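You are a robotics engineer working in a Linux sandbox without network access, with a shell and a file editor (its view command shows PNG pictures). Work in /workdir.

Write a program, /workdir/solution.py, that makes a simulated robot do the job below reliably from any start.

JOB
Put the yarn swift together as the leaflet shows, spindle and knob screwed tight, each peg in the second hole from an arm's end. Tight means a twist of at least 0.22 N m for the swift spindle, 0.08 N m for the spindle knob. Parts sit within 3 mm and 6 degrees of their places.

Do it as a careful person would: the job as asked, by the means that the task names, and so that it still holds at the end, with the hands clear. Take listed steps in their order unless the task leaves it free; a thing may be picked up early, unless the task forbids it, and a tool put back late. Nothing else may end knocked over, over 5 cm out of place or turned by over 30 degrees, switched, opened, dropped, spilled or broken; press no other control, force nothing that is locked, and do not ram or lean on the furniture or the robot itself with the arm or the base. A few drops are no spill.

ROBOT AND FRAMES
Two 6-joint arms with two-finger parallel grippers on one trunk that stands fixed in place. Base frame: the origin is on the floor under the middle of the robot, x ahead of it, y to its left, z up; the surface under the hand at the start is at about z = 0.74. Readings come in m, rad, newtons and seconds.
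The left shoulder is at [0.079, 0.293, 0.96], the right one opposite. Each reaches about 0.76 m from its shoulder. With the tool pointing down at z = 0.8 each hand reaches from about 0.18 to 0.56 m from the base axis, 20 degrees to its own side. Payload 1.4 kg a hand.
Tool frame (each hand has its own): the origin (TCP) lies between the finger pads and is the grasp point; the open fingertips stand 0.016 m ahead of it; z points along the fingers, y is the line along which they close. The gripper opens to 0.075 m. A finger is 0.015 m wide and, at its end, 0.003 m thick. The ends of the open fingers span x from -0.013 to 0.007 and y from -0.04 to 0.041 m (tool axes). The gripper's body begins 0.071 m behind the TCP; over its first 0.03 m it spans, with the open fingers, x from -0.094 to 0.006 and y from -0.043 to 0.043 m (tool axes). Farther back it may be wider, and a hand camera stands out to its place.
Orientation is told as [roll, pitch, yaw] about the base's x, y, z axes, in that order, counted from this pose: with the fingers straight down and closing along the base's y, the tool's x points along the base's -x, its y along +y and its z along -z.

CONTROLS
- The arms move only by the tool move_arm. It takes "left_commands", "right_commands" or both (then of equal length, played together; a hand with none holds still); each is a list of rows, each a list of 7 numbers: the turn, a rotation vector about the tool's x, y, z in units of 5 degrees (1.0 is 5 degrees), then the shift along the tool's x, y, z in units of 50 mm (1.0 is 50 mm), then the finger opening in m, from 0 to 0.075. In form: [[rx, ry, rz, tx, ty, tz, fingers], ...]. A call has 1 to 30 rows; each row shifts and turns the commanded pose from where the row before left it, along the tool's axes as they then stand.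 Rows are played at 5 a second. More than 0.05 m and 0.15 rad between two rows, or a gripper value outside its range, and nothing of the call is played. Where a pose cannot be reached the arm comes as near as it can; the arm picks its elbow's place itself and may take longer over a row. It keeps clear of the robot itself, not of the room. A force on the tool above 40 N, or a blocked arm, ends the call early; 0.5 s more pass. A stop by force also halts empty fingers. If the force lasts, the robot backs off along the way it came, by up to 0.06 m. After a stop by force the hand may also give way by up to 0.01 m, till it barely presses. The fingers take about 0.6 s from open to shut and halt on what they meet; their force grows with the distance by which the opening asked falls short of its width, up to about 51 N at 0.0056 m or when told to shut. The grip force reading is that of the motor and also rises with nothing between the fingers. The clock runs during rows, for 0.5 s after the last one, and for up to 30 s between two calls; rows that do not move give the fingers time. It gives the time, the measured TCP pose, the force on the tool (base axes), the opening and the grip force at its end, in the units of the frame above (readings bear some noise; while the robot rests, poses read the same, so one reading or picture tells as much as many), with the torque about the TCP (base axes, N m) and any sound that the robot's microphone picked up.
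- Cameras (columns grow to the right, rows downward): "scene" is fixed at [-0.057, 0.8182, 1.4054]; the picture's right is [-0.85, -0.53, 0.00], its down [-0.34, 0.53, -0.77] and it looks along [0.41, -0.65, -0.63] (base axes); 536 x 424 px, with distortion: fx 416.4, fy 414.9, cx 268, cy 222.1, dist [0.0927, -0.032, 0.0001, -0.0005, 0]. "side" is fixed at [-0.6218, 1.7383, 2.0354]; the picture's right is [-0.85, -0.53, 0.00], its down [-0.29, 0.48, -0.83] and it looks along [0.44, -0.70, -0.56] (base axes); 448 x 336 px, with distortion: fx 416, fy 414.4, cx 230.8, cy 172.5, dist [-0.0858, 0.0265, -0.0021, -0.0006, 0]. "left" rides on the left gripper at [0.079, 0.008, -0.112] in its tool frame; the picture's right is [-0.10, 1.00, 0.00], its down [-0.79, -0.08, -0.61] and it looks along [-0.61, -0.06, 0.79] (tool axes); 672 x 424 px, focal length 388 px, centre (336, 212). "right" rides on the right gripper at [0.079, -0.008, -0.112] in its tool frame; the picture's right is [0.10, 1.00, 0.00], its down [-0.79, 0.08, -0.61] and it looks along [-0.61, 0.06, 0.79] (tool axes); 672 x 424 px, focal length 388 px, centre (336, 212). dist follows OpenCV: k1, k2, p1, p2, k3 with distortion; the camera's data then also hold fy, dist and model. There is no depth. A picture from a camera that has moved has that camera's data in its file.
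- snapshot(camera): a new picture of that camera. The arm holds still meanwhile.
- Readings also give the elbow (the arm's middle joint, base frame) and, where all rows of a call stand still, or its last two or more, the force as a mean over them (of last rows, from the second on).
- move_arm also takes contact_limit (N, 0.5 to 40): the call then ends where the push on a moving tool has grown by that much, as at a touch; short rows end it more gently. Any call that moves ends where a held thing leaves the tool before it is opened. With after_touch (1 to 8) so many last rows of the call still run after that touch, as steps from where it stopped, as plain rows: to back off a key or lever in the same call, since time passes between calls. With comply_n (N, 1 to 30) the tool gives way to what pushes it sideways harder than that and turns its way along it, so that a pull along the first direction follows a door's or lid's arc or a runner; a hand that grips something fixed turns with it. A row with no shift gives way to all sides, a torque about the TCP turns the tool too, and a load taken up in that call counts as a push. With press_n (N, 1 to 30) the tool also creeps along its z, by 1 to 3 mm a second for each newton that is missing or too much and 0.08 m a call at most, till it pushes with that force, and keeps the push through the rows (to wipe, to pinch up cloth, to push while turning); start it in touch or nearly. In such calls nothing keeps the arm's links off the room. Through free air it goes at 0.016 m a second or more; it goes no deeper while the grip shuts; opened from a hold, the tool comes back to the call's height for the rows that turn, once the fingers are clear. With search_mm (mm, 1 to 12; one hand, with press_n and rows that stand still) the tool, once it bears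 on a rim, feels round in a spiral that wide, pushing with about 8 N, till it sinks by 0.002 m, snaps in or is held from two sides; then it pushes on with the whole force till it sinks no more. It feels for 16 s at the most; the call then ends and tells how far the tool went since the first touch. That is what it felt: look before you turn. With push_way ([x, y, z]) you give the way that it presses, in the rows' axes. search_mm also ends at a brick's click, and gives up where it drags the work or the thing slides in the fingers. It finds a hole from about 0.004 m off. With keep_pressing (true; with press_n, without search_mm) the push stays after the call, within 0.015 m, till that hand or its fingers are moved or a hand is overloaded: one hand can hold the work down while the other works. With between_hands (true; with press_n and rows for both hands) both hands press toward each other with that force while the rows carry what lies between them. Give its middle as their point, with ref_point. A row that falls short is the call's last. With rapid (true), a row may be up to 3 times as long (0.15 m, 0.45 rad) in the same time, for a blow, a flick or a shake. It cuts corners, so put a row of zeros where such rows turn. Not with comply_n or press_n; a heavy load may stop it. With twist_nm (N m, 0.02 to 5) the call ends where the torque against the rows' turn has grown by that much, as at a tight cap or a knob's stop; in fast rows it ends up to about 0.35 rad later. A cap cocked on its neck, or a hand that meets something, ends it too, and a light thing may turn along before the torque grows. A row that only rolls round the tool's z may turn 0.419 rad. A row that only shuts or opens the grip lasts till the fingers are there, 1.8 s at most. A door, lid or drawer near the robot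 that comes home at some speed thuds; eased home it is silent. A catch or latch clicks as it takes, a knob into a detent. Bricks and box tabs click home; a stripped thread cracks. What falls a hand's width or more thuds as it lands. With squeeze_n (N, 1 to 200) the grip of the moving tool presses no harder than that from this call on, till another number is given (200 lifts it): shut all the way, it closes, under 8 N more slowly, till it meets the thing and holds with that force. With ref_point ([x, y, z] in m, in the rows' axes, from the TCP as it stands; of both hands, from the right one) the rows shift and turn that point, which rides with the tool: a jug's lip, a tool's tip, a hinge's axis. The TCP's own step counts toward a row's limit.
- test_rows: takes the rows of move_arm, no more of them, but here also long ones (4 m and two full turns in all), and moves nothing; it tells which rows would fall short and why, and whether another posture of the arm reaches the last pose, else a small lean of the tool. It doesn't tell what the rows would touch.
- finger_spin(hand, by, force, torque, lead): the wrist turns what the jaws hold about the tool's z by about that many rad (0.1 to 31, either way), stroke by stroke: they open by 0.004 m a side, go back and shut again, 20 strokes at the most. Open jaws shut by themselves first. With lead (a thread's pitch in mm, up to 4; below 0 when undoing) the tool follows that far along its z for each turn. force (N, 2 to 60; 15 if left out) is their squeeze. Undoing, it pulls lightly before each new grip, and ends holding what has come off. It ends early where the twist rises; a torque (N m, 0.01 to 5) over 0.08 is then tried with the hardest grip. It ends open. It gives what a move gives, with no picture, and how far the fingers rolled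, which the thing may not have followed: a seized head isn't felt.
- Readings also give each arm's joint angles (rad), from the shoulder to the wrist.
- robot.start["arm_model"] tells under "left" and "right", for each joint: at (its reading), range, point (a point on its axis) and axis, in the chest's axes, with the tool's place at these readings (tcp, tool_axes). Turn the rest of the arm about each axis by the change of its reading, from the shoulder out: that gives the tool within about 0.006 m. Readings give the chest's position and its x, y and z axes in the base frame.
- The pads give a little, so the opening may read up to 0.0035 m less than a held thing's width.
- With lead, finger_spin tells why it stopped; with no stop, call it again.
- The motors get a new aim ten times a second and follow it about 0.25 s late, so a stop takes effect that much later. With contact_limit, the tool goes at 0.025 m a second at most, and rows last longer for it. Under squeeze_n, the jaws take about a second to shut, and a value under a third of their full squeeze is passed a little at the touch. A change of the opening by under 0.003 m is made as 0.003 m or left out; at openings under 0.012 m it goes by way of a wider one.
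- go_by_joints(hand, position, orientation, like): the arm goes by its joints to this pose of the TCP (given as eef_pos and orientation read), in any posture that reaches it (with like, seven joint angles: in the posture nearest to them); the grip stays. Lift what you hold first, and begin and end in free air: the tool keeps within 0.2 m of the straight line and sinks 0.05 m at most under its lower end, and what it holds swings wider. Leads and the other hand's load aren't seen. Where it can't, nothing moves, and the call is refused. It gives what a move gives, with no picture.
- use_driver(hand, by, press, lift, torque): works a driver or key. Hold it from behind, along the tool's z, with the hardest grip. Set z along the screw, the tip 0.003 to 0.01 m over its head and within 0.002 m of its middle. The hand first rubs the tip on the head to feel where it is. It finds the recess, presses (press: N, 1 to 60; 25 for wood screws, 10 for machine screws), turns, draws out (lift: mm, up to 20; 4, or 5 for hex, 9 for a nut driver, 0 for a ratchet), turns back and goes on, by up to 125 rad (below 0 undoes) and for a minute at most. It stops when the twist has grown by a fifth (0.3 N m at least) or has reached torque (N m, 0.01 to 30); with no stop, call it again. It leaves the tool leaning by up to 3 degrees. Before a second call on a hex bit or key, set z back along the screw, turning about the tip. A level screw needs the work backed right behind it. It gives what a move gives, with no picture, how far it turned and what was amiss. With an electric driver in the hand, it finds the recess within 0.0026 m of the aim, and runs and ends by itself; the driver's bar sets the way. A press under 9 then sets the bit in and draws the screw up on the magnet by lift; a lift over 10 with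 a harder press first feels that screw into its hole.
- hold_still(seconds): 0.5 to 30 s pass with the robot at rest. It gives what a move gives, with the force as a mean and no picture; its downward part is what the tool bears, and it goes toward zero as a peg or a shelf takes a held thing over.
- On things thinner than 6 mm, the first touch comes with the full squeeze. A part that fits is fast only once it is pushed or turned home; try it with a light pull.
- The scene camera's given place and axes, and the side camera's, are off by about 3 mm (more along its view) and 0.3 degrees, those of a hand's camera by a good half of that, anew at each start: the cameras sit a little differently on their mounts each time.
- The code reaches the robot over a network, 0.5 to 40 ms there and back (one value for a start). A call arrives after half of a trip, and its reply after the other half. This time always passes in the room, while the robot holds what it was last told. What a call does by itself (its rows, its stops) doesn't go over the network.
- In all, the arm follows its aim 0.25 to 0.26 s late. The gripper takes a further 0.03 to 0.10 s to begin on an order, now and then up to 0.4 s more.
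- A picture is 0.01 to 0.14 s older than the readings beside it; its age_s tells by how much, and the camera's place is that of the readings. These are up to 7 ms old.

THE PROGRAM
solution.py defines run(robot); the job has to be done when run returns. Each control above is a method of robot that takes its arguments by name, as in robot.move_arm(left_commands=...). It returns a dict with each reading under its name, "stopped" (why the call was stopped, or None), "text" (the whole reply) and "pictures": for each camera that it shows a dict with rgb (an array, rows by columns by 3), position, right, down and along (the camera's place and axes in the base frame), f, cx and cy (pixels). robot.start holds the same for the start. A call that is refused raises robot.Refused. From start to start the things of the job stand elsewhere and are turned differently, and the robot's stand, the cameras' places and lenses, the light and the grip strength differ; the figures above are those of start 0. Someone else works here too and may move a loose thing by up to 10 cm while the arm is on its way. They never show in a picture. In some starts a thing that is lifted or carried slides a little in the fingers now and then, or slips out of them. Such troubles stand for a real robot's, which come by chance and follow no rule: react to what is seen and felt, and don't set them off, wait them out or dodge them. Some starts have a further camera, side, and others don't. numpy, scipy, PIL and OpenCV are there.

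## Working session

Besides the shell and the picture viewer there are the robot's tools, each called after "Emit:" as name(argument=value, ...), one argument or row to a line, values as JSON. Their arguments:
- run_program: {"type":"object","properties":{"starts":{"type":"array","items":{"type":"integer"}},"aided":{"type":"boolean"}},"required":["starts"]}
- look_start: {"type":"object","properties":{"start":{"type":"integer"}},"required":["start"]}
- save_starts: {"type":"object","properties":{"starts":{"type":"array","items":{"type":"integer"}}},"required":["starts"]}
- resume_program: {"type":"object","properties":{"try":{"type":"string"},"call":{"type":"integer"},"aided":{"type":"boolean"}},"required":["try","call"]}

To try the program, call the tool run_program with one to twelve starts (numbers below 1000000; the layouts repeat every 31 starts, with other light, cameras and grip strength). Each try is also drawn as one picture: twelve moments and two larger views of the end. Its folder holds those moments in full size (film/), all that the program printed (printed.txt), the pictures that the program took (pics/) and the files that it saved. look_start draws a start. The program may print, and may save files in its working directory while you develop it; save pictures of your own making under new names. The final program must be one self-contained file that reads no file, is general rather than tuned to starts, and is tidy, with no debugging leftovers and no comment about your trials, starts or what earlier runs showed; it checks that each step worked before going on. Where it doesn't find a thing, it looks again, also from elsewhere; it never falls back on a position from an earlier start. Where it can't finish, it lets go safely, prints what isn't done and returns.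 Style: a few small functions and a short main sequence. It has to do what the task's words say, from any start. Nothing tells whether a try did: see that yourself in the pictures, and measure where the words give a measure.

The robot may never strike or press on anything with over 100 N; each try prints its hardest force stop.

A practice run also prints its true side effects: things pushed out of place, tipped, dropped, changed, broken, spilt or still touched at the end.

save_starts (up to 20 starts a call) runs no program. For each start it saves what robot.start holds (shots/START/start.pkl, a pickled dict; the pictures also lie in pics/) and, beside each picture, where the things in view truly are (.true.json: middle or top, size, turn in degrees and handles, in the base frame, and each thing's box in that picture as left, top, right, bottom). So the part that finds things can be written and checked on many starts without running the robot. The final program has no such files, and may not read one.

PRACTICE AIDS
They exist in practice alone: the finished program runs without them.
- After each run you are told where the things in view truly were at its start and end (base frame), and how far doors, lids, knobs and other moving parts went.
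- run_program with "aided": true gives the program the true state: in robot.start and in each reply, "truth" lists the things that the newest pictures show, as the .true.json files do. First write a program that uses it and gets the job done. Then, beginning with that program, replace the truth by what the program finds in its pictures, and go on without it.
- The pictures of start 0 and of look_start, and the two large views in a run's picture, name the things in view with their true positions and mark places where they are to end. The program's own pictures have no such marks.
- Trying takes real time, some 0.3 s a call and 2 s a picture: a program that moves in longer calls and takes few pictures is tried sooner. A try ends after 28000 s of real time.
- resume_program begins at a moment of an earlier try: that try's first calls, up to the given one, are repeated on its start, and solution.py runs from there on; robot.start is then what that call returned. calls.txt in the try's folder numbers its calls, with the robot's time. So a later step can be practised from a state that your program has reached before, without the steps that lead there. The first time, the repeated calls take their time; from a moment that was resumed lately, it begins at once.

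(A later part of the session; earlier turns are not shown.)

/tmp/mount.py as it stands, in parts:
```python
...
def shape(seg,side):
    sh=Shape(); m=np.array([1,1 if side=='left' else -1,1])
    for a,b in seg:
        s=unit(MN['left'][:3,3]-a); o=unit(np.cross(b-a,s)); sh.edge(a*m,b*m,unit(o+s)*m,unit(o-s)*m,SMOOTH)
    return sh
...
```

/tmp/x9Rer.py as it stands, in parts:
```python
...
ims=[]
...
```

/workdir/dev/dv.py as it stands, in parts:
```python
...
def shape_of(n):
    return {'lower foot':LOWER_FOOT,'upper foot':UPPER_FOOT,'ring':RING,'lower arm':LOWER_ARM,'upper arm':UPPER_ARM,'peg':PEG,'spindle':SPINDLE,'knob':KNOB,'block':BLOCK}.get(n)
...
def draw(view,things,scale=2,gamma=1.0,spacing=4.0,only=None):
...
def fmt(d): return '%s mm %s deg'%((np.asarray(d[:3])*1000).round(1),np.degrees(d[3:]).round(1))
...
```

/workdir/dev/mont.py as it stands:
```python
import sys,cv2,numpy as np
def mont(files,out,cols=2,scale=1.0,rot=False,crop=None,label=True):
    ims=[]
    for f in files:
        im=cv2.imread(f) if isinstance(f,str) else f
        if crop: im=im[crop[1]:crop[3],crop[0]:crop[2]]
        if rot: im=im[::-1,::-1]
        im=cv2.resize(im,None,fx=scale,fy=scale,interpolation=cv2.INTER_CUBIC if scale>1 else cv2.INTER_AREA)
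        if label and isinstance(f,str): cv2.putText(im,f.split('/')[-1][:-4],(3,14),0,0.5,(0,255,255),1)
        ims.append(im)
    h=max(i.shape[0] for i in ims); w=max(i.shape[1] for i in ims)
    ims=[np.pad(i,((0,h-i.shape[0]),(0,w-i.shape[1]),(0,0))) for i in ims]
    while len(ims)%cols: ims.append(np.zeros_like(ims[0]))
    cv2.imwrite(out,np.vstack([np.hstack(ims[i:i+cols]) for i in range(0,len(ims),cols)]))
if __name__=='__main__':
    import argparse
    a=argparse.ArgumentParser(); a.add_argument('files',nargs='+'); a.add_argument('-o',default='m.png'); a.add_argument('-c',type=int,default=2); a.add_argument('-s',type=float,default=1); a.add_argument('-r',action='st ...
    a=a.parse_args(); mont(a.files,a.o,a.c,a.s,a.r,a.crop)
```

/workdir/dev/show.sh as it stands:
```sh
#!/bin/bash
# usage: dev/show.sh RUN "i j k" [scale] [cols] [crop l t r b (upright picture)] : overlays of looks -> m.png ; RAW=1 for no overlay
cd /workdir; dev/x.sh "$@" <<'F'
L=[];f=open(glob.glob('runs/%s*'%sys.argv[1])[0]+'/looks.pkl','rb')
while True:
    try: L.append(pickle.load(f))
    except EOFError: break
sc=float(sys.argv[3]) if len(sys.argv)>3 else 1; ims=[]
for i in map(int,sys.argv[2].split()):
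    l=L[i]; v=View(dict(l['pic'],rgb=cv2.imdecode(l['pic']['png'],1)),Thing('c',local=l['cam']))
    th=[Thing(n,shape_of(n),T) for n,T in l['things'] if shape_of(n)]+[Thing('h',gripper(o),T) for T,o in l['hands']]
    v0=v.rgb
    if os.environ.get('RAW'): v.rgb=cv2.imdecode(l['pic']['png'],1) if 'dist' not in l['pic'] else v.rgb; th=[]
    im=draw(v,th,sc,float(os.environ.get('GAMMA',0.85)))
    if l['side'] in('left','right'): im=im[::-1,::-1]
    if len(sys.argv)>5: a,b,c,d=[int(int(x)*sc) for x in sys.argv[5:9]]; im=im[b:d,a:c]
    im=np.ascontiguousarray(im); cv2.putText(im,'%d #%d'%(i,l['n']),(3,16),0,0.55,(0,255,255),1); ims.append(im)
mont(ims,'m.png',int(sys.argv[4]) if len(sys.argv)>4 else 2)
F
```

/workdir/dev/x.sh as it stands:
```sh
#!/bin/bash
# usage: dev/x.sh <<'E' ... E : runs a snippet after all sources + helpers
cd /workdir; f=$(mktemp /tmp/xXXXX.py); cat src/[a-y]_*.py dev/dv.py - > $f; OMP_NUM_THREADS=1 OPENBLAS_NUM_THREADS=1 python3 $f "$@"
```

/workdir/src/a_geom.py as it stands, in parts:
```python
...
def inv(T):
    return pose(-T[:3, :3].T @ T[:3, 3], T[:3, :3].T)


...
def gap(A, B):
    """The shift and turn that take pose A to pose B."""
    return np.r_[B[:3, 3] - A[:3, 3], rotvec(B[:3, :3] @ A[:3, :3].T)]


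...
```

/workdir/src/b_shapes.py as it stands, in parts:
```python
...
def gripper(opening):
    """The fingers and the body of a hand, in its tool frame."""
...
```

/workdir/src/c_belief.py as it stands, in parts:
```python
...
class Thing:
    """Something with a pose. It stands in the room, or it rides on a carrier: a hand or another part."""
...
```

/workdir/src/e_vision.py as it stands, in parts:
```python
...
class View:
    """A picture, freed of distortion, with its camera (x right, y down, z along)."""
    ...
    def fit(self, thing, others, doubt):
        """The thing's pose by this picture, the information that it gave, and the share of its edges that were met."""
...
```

Emit:
run_program(
  starts=[17],
  aided=true,
)

```text
start 17: the program ran to its end; ended at 40 s after 39 calls; force stops 0; side effects: none; picture: runs/008_start17/film.png
truly, at the start (base frame, m): lower swift foot middle [0.332, 0.231, 0.752], turned -1.0 degrees; upper swift foot middle [0.481, 0.509, 0.752], turned 179.0 degrees; bearing ring middle [0.566, 0.32, 0.745], turned 154.0 degrees; swift arm middle [0.225, 0.497, 0.748], turned -99.0 degrees; swift arm middle [0.241, -0.016, 0.748], turned -76.0 degrees; yarn peg middle [0.383, -0.028, 0.805], turned -117.0 degrees; yarn peg middle [0.433, -0.054, 0.805], turned -117.0 degrees; yarn peg middle [0.358, -0.077, 0.805], turned -117.0 degrees; yarn peg middle [0.408, -0.103, 0.805], turned -117.0 degrees; swift spindle middle [0.465, 0.009, 0.795], turned -117.0 degrees; spindle knob middle [0.554, 0.142, 0.751], turned -9.0 degrees; red t-shirt middle [0.395, -0.619, 0.742], its own corners (two of the hem, then the upper outer ends) [[0.178, -0.487, 0.742], [0.204, -0.787, 0.743], [0.516,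 -0.84, 0.743], [0.476, -0.381, 0.743]], the middle of its top edge [0.574, -0.604, 0.742], 100% lying open; peg block middle [0.415, -0.027, 0.755], turned -117.0 degrees; leaflet middle [0.734, 0.23, 0.873], turned -90.0 degrees
truly, at the end (base frame, m): lower swift foot middle [0.332, 0.23, 0.752], turned -1.0 degrees; upper swift foot middle [0.337, 0.23, 0.763], turned -91.0 degrees; bearing ring middle [0.566, 0.32, 0.745], turned 154.0 degrees; swift arm middle [0.225, 0.497, 0.748], turned -99.0 degrees; swift arm middle [0.241, -0.016, 0.748], turned -76.0 degrees; yarn peg middle [0.383, -0.028, 0.805], turned -117.0 degrees; yarn peg middle [0.433, -0.054, 0.805], turned -117.0 degrees; yarn peg middle [0.358, -0.077, 0.805], turned -117.0 degrees; yarn peg middle [0.408, -0.103, 0.805], turned -117.0 degrees; swift spindle middle [0.465, 0.009, 0.795], turned -117.0 degrees; spindle knob middle [0.554, 0.142, 0.751], turned -9.0 degrees; peg block middle [0.415, -0.027, 0.755], turned -117.0 degrees; red t-shirt middle [0.395, -0.619, 0.742], its own corners (two of the hem, then the upper outer ends) [[0.178, -0.487, 0.742], [0.204, -0.787, 0.743], [0.516, -0.84, 0.743], [0.476, -0.381, 0.743]], the middle of its top edge [0.574, -0.604, 0.742], 100% lying open; leaflet middle [0.734, 0.23, 0.873], turned -90.0 degrees
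```

```bash
cd /workdir; cat $(ls -d runs/*/ | tail -1)log.txt | cut -c1-330
```

```text
 look 0 left Lfoot(7.6,5.2,-4.8|2.4) Ufoot(-1.8,1.6,2.0|0.5) block(-0.5,-1.5,0.1|0.1) spindle(0.0,-0.8,0.1|0.0) ring(-0.1,1.0,0.0|0.0) peg(-0.4,-0.4,0.1|0.0) knob(-0.6,0.2,-0.0|0.0) peg.
   #2 4.0s l 14r  [0.3631, 0.229, 0.8804] F [0.1, 0.4, 0.3] M [-0.02, 0.01, -0.01] g 0.0750 0 
 look 1 left Lfoot(-0.7,-1.1,-0.7|0.1) knob(0.9,-0.3,1.6|0.3) ring(0.2,-0.2,0.2|0.0) Larm(-1.5,-0.0,0.3|0.3) Ufoot(-0.0,-0.0,-0.1|0.0)
   #4 9.1s l 22r  [0.442, 0.5119, 0.8138] F [-0.2, -0.2, 0.8] M [-0.04, -0.01, 0.02] g 0.0750 0 
 look 2 left Ufoot(-2.5,3.5,-1.3|0.3) ring(-0.7,0.0,-1.4|0.4)
   #6 10.3s l 3r  [0.4397, 0.5143, 0.7718] F [0.2, -0.7, 0.6] M [0.01, -0.01, -0.01] g 0.0750 0 
 look 3 left Ufoot(-0.1,-0.1,0.1|0.1)
   #8 11.1s l 1r  [0.44, 0.5136, 0.7598] F [1.3, -0.4, 0.2] M [-0.06, 0.0, -0.01] g 0.0750 0 
   #9 11.9s l 1r  [0.4395, 0.5141, 0.7586] F [-0.6, 0.4, 0.0] M [0.03, -0.01, 0.02] g 0.0750 0 
   #10 12.6s l 1r  [0.4419, 0.5159, 0.7593] F [2.1, 1.3, 0.7] M [-0.02, 0.0, -0.01] g 0.0750 0 
   #11 13.3s l 1r  [0.4401, 0.5144, 0.7585] F [-0.3, -0.7, -0.1] M [0.01, -0.01, 0.02] g 0.0750 0 
 look 4 left Ufoot(0.0,-0.8,0.3|0.1) ring.
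   #13 15.0s l 1r {'squeeze_n': 200} [0.4396, 0.5143, 0.7586] F [0.1, 0.0, -0.9] M [0.02, -0.03, -0.02] g 0.0438 54 left_mean force: [-0.01, -0.02, -0.04] | right_mean force: [-0.08, 0.01, -0.09]
held [-1.1 -0.1 -2.3] mm [-0.  -0.2  0. ] deg
 look 5 left Ufoot(0.1,0.1,0.1|0.2) ring(-0.4,-0.2,0.1|0.0)
held [-1.1  0.1 -2.4] mm [-0.   0.   0.1] deg
    truth lower foot [0.332, 0.231, 0.752] est-true [ 0.1  0.1 -0. ]
    truth upper foot [0.481, 0.509, 0.752] est-true [0.5 1.8 0. ]
    truth ring [0.566, 0.32, 0.745] est-true [0.3 0.5 0. ]
    truth lower arm [0.225, 0.497, 0.748] est-true [-1.   0.2  0. ]
    truth upper arm [0.241, -0.016, 0.748] est-true [0. 0. 0.]
    truth peg [0.383, -0.028, 0.805] est-true [0. 0. 0.]
    truth peg [0.433, -0.054, 0.805] est-true [-0.2 -0.4  0. ]
    truth peg [0.358, -0.077, 0.805] est-true [0. 0. 0.]
    truth peg [0.408, -0.103, 0.805] est-true [0. 0. 0.]
    truth spindle [0.465, 0.009, 0.795] est-true [ 0.1 -0.8  0. ]
    truth knob [0.554, 0.142, 0.751] est-true [ 0.2 -0.1  0. ]
   #15 16.3s l 3r  [0.4365, 0.5112, 0.8011] F [2.3, 0.7, -1.9] M [0.02, 0.04, 0.01] g 0.0438 54 
 look 6 left Ufoot(0.1,0.0,-0.1|0.0) ring(-0.3,-0.7,1.1|0.2)
held [-1.2  0.1 -2.4] mm [-0.   0.   0.1] deg
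   #17 22.9s l 30r  [0.349, 0.1997, 0.8735] F [1.6, -0.3, -2.6] M [-0.07, 0.06, -0.03] g 0.0438 54 
   #18 24.6s l 6r  [0.3377, 0.1888, 0.7941] F [0.0, 1.0, -1.0] M [-0.06, 0.05, -0.04] g 0.0438 54 
 look 7 left Lfoot(0.6,2.6,0.7|0.2) Ufoot(-0.0,0.0,-0.0|0.0) Larm(0.0,0.1,0.2|0.1) ring(-0.4,0.4,-0.0|0.1) Uarm(-0.7,0.6,0.1|0.5)
   #20 25.8s l 2r  [0.3345, 0.1893, 0.7726] F [-0.6, -0.2, -0.3] M [-0.06, 0.04, 0.06] g 0.0438 54 
   #21 26.5s l 1r  [0.3331, 0.1887, 0.77] F [-0.4, 0.9, -1.4] M [-0.06, -0.02, 0.04] g 0.0438 54 
   #22 27.2s l 1r  [0.334, 0.1894, 0.7709] F [-0.9, -0.1, -2.0] M [-0.06, -0.03, 0.02] g 0.0438 55 
   #23 28.1s l 1r  [0.3358, 0.189, 0.7723] F [1.1, 0.5, -2.8] M [-0.01, 0.02, 0.05] g 0.0438 54 
 look 8 left Lfoot(0.5,-0.2,0.4|0.1) Larm(0.1,-0.2,-0.0|0.1) Ufoot(0.0,-0.0,0.0|0.0) ring(-0.1,0.1,0.0|0.0) Uarm(-0.2,0.0,0.1|0.0)
off [ 1.4  0.5 -0.4] mm [ 0.1 -0.1 -0.1] deg
   #25 29.0s l 1r  [0.3358, 0.1875, 0.7738] F [1.4, 0.3, -2.6] M [-0.03, -0.02, -0.01] g 0.0438 54 
   #26 29.7s l 1r  [0.3362, 0.1883, 0.7735] F [-1.7, -0.1, -1.0] M [-0.06, 0.03, -0.01] g 0.0438 54 
 look 9 left Lfoot(0.0,-0.1,-0.1|0.1) Larm(-0.3,-0.2,0.2|0.0) Ufoot(0.0,-0.0,0.0|0.0) ring(-0.0,0.0,-0.1|0.0) Uarm(-0.0,-0.0,0.0|0.0)
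off [1.8 0.4 1. ] mm [-0.3 -0.3  0.1] deg
== checkpoint hover call 27
   #28 31.7s l 7r {'contact_limit': 6} [0.3372, 0.1875, 0.7674] F [-1.3, -0.2, 0.1] M [0.0, -0.05, -0.02] g 0.0438 54 stopped in row 6 (left hand): the force on the tool changed by as much as was asked; the commanded pose now lies on the row's line, as far along as the tool got
 look 10 left Lfoot(-0.0,-0.3,-0.2|0.0) Larm(-0.1,-0.2,0.2|0.0) Ufoot(0.0,-0.0,0.0|0.0) ring(-0.1,0.1,-0.1|0.0)
off [ 2.8 -0.3 11. ] mm [-0.3 -0.5  0.1] deg
    truth lower foot [0.332, 0.23, 0.752] est-true [ 0.3  1.  -0.1]
    truth upper foot [0.338, 0.23, 0.763] est-true [-2.9  0.6 -0. ]
    truth ring [0.566, 0.32, 0.745] est-true [-0.1  0.6  0.1]
    truth lower arm [0.225, 0.497, 0.748] est-true [-0.5 -0.1  0. ]
    truth upper arm [0.241, -0.016, 0.748] est-true [-0.7  0.6  0. ]
    truth peg [0.383, -0.028, 0.805] est-true [0. 0. 0.]
    truth peg [0.433, -0.054, 0.805] est-true [-0.1 -0.3  0. ]
    truth peg [0.358, -0.077, 0.805] est-true [0. 0. 0.]
    truth peg [0.408, -0.103, 0.805] est-true [0. 0. 0.]
    truth spindle [0.465, 0.009, 0.795] est-true [ 0.2 -0.6  0. ]
    truth knob [0.554, 0.142, 0.751] est-true [ 0.3 -0.1  0. ]
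    truth block [0.415, -0.027, 0.755] est-true [ 0.1 -0.9 -0. ]
   #30 33.6s l 6r {'press_n': 12} [0.3375, 0.1876, 0.7668] F [-2.6, 0.8, 11.1] M [0.27, -0.16, 0.09] g 0.0438 54 left_mean force: [-2.39, 1.76, 9.41] | right_mean force: [0.27, -0.03, 0.08]
 look 11 left Lfoot(-0.1,-0.2,-0.3|0.0) Larm(-0.1,0.0,-0.2|0.0) Ufoot(0.0,-0.0,0.0|0.0) ring(-0.0,0.0,-0.1|0.0)
off [ 3.3  0.  10.5] mm [-0.4 -0.4  0.2] deg
    truth lower foot [0.332, 0.23, 0.752] est-true [ 0.3  1.  -0.1]
    truth upper foot [0.338, 0.23, 0.763] est-true [-2.4  1.  -0.5]
    truth ring [0.566, 0.32, 0.745] est-true [-0.2  0.6  0.1]
    truth lower arm [0.225, 0.497, 0.748] est-true [-0.5 -0.1  0. ]
    truth upper arm [0.241, -0.016, 0.748] est-true [-0.7  0.6  0. ]
    truth peg [0.383, -0.028, 0.805] est-true [0. 0. 0.]
    truth peg [0.433, -0.054, 0.805] est-true [-0.1 -0.3  0. ]
    truth peg [0.358, -0.077, 0.805] est-true [0. 0. 0.]
    truth peg [0.408, -0.103, 0.805] est-true [0. 0. 0.]
    truth spindle [0.465, 0.009, 0.795] est-true [ 0.2 -0.6  0. ]
    truth knob [0.554, 0.142, 0.751] est-true [ 0.3 -0.1  0. ]
    truth block [0.415, -0.027, 0.755] est-true [ 0.1 -0.9 -0. ]
== checkpoint pressed call 31
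   #32 34.5s l go_by_joints {'position': [0.3375, 0.1876, 0.7668], 'orientation': [-0.039, -0.017, 1.576], 'like': [0.258, 0.387, 0.0, 2.318, 0.403, 1.599, 1.833]} [0.3373, 0.1876, 0.7677] F [0.8, -0.9, -0.6] M [-0.04, -0.01, 0.0] g 0.0438 54 
 look 12 left Lfoot(0.1,-0.1,0.0|0.1) Larm(-0.2,-0.1,0.2|0.0) Ufoot(0.0,-0.0,0.0|0.0) ring(-0.1,0.1,0.0|0.0)
   #34 36.0s l 4r  [0.3335, 0.1892, 0.7743] F [0.8, -0.6, -2.8] M [-0.07, -0.02, 0.02] g 0.0438 54 
 look 13 left Lfoot(0.1,0.4,0.3|0.0) Ufoot(0.0,-0.0,0.0|0.0) Larm(0.0,-0.1,0.1|0.0) Uarm(-0.5,-0.0,0.1|0.1) ring(-0.0,0.0,-0.0|0.0)
    truth lower foot [0.332, 0.23, 0.752] est-true [ 0.3  1.  -0.1]
    truth upper foot [0.333, 0.231, 0.77] est-true [-1.6  1.2 -0.4]
    truth ring [0.566, 0.32, 0.745] est-true [-0.2  0.6  0.1]
    truth lower arm [0.225, 0.497, 0.748] est-true [-0.4 -0.3  0. ]
    truth upper arm [0.241, -0.016, 0.748] est-true [-1.1  0.6  0. ]
    truth peg [0.383, -0.028, 0.805] est-true [0. 0. 0.]
    truth peg [0.433, -0.054, 0.805] est-true [ 0.  -0.2  0. ]
    truth peg [0.358, -0.077, 0.805] est-true [0. 0. 0.]
    truth peg [0.408, -0.103, 0.805] est-true [0. 0. 0.]
    truth spindle [0.465, 0.009, 0.795] est-true [ 0.2 -0.5  0. ]
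    truth knob [0.554, 0.142, 0.751] est-true [ 0.3 -0.   0. ]
    truth block [0.415, -0.027, 0.755] est-true [ 0.2 -0.8 -0. ]
   #36 37.7s l 5r {'contact_limit': 5} [0.3365, 0.1882, 0.7676] F [-0.8, 0.2, 0.3] M [-0.04, -0.04, 0.03] g 0.0438 54 
   #37 38.6s l 1r  [0.3378, 0.1882, 0.7671] F [0.6, 0.4, 0.5] M [0.02, 0.02, 0.03] g 0.0748 0 left_mean force: [0.08, 0.27, 0.5] | right_mean force: [0.11, 0.01, -0.16]
   #38 40.0s l 4r  [0.3357, 0.1873, 0.8234] F [-1.6, 0.8, -1.4] M [-0.02, -0.02, 0.0] g 0.0748 0 
 look 14 left Lfoot(-1.3,-1.4,0.7|0.2) Ufoot(0.7,-0.8,0.6|0.2) Uarm(-0.3,-0.0,0.0|0.1) ring(-0.1,-0.0,-0.3|0.0) Larm(0.0,-0.0,-0.0|0.0)
off [ 3.6  0.8 10.3] mm [-0.6 -0.7  0.2] deg
    truth lower foot [0.332, 0.23, 0.752] est-true [-0.5  0.1  0.4]
    truth upper foot [0.337, 0.23, 0.763] est-true [-2.   0.9 -0.3]
    truth ring [0.566, 0.32, 0.745] est-true [-0.3  0.6  0.1]
    truth lower arm [0.225, 0.497, 0.748] est-true [-0.4 -0.2  0. ]
    truth upper arm [0.241, -0.016, 0.748] est-true [-1.1  0.5  0. ]
    truth peg [0.383, -0.028, 0.805] est-true [0. 0. 0.]
    truth peg [0.433, -0.054, 0.805] est-true [ 0.  -0.2  0. ]
    truth peg [0.358, -0.077, 0.805] est-true [0. 0. 0.]
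    truth peg [0.408, -0.103, 0.805] est-true [0. 0. 0.]
    truth spindle [0.465, 0.009, 0.795] est-true [ 0.2 -0.5  0. ]
    truth knob [0.554, 0.142, 0.751] est-true [0.3 0.  0. ]
    truth block [0.415, -0.027, 0.755] est-true [ 0.2 -0.8 -0. ]
== checkpoint feet call 39
```

```bash
cd /workdir && dev/show.sh 008 "5 10 13 14" 1.3 2
```

```text
(no output)
```

View /workdir/m.png

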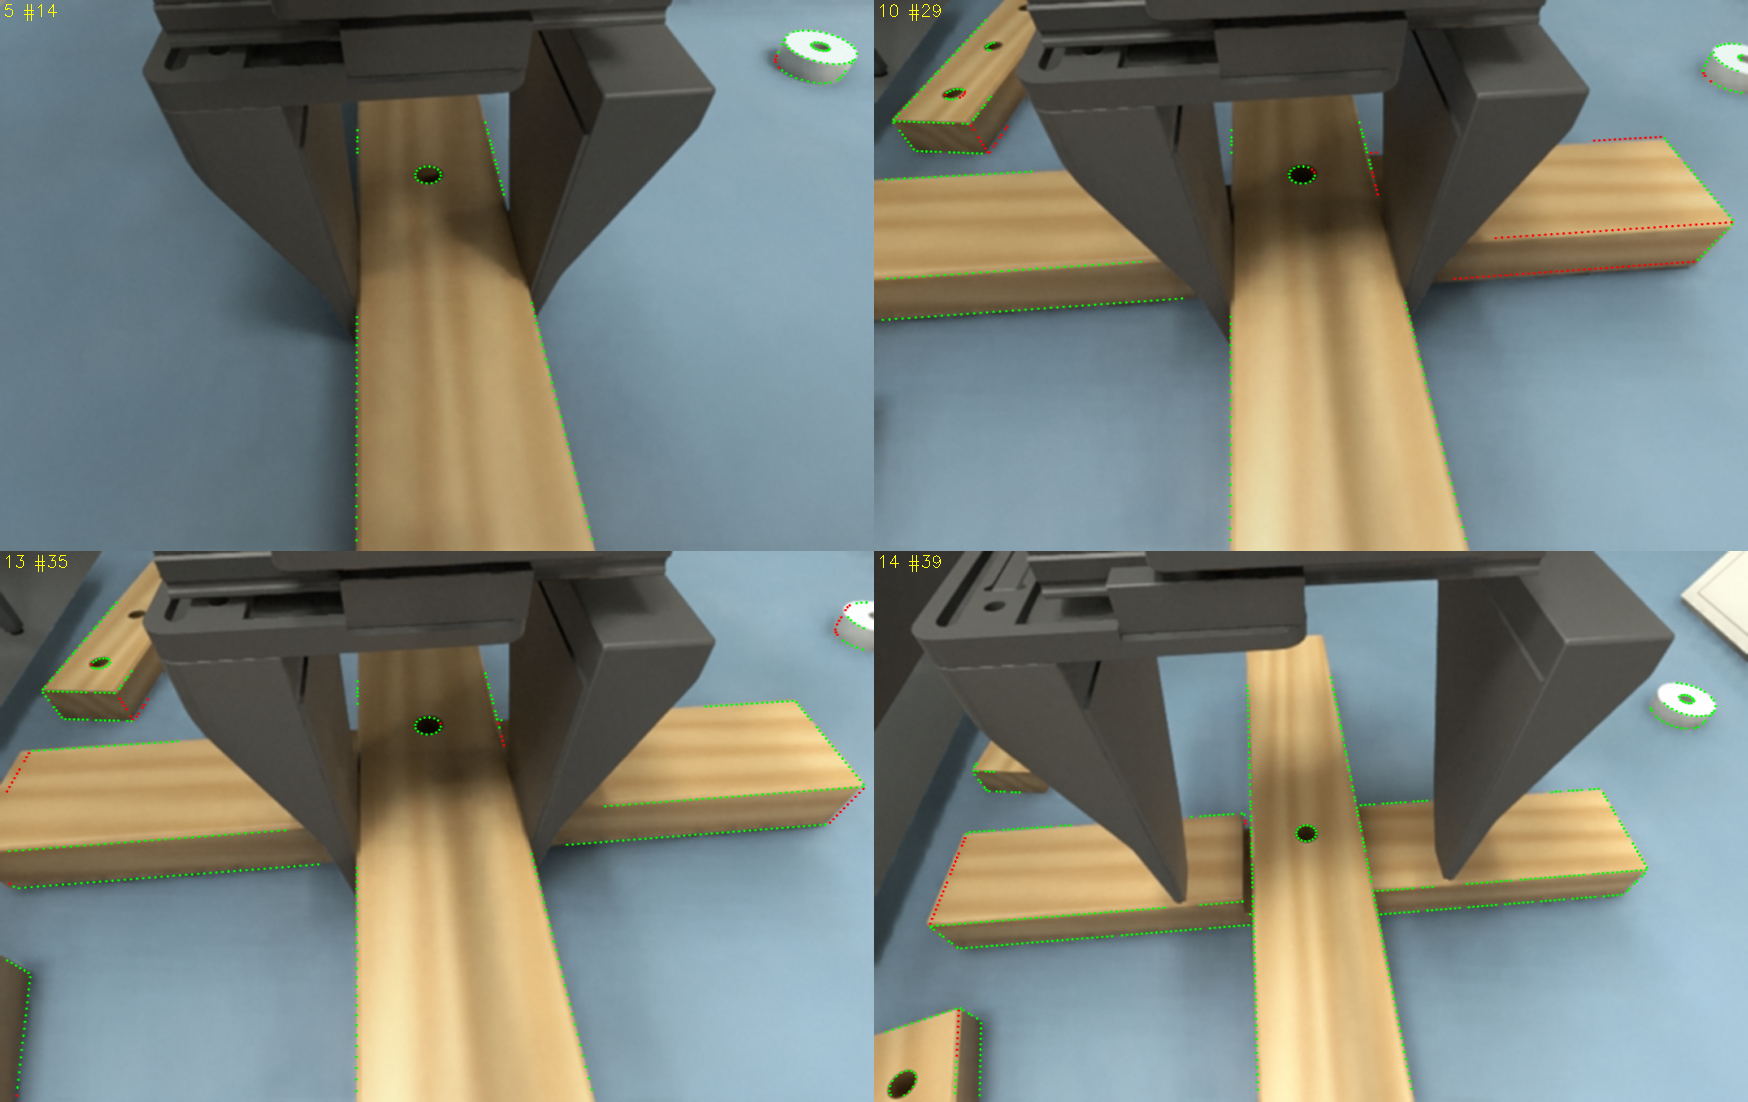

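```bash
cd /workdir && cat >> dev/dv.py <<'E'
def load_looks(run):
    L=[];f=open(glob.glob('/workdir/runs/%s*'%run)[0]+'/looks.pkl','rb')
    while True:
        try: L.append(pickle.load(f))
        except EOFError: return L
def scene_of(l):
    v=View(dict(l['pic'],rgb=cv2.imdecode(l['pic']['png'],1)),Thing('c',local=l['cam']))
    return v,[Thing(n,shape_of(n),T) for n,T in l['things'] if shape_of(n)]+[Thing('h',gripper(o),T) for T,o in l['hands']]
E
dev/x.sh <<'E'
L=load_looks('008'); ims=[]
for i in (0,1,7,8,10,13,14):
    v,th=scene_of(L[i]); print(i,L[i]['pic']['f'])
    for t in th:
        if not len(t.shape.edges): continue
        T0=t.T
        for k in range(2):
            r=v.fit(t,[o for o in th if o is not t],np.diag(np.square([.003]*3+[.02]*3)))
            if r: t.local=r[0]
        if r: print('  ',t.name,fmt(gap(T0,t.T)),'%.2f'%r[2],fmt(np.sqrt(np.diag(np.linalg.inv(r[1]+np.eye(6)*100)))))
    if i in(10,14): ims.append(draw(v,th,2.2,.8)[::-1,::-1])
mont(ims,'m.png',1)
E
```

```text
0 387.5
   lower foot [ 0.4 -0.3 -1.3] mm [ 0.3 -0.5  0.1] deg 0.75 [0.9 0.7 2.5] mm [1.3 0.7 0.2] deg
   upper foot [ 0.1  0.3 -0.4] mm [0.1 0.1 0. ] deg 0.99 [0.7 0.9 1.3] mm [0.6 0.6 0.4] deg
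   ring [-0.3  0.1  0.3] mm [ 0.  -0.1 -0. ] deg 1.00 [10.3  0.9 10.5] mm [3.7 3.4 5.7] deg
   peg [-0.2 -0.1  0.1] mm [ 0.1 -0.1  0. ] deg 1.00 [17.9 31.8 28.6] mm [5.3 4.2 5.7] deg
   spindle [ 0.4 -0.6 -0.3] mm [-0.1 -0.1 -0. ] deg 0.85 [3.8 5.2 4.9] mm [1.8 1.4 5.7] deg
   knob [-0.2  0.1  0. ] mm [0. 0. 0.] deg 0.96 [21.8  9.8 22.9] mm [4.  4.1 5.7] deg
   block [ 0.2 -0.3 -0.4] mm [-0.1  0.  -0. ] deg 0.99 [1.5 1.6 2.3] mm [0.4 0.6 0.4] deg
1 387.5
   lower foot [ 0.   0.2 -0.6] mm [0.7 0.8 0.2] deg 0.89 [0.3 0.3 1.1] mm [0.7 0.9 0.2] deg
   ring [-0.2 -0.3  0.4] mm [ 0.  -0.1  0. ] deg 0.98 [7.5 3.9 6.9] mm [2.9 2.8 5.7] deg
   lower arm [-0.3  0.   0.1] mm [0.1 0.  0.1] deg 1.00 [35.  98.8 73.2] mm [5.2 5.3 2.4] deg
   knob [-0.4  0.   0.8] mm [ 0.1 -0.1 -0. ] deg 0.80 [3.3 0.6 3.1] mm [2.1 1.9 5.7] deg
7 387.5
   lower foot [-3.6 -0.7  1.4] mm [ 0.5 -0.9 -0.6] deg 0.94 [0.8 0.2 0.2] mm [0.3 0.4 0.2] deg
   upper foot [ 0.   0.2 -0.1] mm [-0.1 -0.  -0. ] deg 0.98 [0.7 1.3 1. ] mm [0.6 4.3 0.2] deg
   ring [-0.8 -0.3  0.4] mm [-0.  -0.2  0. ] deg 1.00 [4.7 4.1 3. ] mm [1.4 1.3 5.7] deg
   lower arm [ 0.2 -1.6 -0.3] mm [-0.5  0.1  0.3] deg 0.84 [5.7 3.8 5. ] mm [1.  1.3 1.3] deg
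   upper arm [-2.4  1.   0.1] mm [-1.   1.3 -0.2] deg 1.00 [11.2 10.1 15.7] mm [3.5 4.4 2.6] deg
8 387.5
   lower foot [ 0.8  0.  -0. ] mm [ 0.1 -0.   0. ] deg 0.94 [0.9 0.4 0.5] mm [0.2 0.2 0.2] deg
   upper foot [ 0.1  0.2 -0.1] mm [-0.1 -0.  -0.1] deg 0.93 [0.7 1.2 1. ] mm [0.5 4.2 0.1] deg
   ring [-0.9  0.6  0.5] mm [ 0.1  0.  -0. ] deg 1.00 [14.  13.2  8.2] mm [2.4 2.  5.7] deg
   lower arm [ 0.2  0.4 -0.8] mm [-0.4 -1.  -0.3] deg 0.86 [4.9 2.8 3.8] mm [0.8 1.3 1.2] deg
   upper arm [-0.6 -0.1  0.5] mm [-0.1 -0.  -0.2] deg 1.00 [59.  37.3 72.4] mm [4.8 5.6 3.4] deg
10 387.5
   lower foot [-0.  -0.6 -0.2] mm [ 0.3 -0.  -0.4] deg 0.96 [0.9 0.4 0.4] mm [0.2 0.2 0.2] deg
   upper foot [ 0.1  0.1 -0. ] mm [-0.  -0.  -0.1] deg 0.94 [0.6 1.2 1. ] mm [0.6 3.9 0.1] deg
   ring [-0.8 -0.2  0. ] mm [ 0.3  0.  -0. ] deg 1.00 [11.8 11.1  6.8] mm [2.8 2.3 5.7] deg
   lower arm [ 0.1  0.3 -0.6] mm [-0.4 -1.1 -0.3] deg 0.88 [2.6 2.1 1.7] mm [0.5 0.9 0.8] deg
13 387.5
   lower foot [ 0.4  0.4 -0.2] mm [ 0.2 -0.  -0.1] deg 0.92 [0.9 0.4 0.5] mm [0.2 0.2 0.2] deg
   upper foot [ 0.1  0.2 -0.1] mm [-0.1 -0.  -0. ] deg 0.95 [0.6 1.2 1. ] mm [0.5 4.  0.1] deg
   ring [-1.3  0.5  0.4] mm [ 0.3  0.2 -0. ] deg 1.00 [15.4 14.7  9.6] mm [3.5 2.9 5.7] deg
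   lower arm [ 0.3 -2.2 -0.2] mm [-0.7 -0.   0.5] deg 0.86 [5.4 3.4 4.2] mm [0.8 1.  1.2] deg
   upper arm [-1.7 -0.1  1.3] mm [-0.3 -0.1 -0.6] deg 1.00 [58.1 36.2 73.3] mm [3.5 4.8 2.7] deg
14 387.5
   lower foot [-0.9 -0.4  0.8] mm [ 0.2 -0.2 -0.1] deg 0.99 [0.3 0.2 0.3] mm [0.3 0.2 0.1] deg
   upper foot [-0.  -0.5  0.3] mm [ 0. -0. -0.] deg 1.00 [0.8 0.7 0.8] mm [0.5 4.5 0.1] deg
   ring [-0.6 -0.5  0.4] mm [ 0.1 -0.4  0. ] deg 1.00 [8.4 6.9 6.3] mm [1.9 2.  5.7] deg
   lower arm [ 0.2 -0.5 -0.2] mm [-0.2  0.1  0.1] deg 0.95 [15.5 14.4 24.4] mm [3.8 4.2 4.1] deg
   upper arm [-0.4 -0.5  0.7] mm [-0.4  1.5 -0.3] deg 0.98 [5.4 1.1 9.3] mm [2.2 1.1 1.3] deg
```

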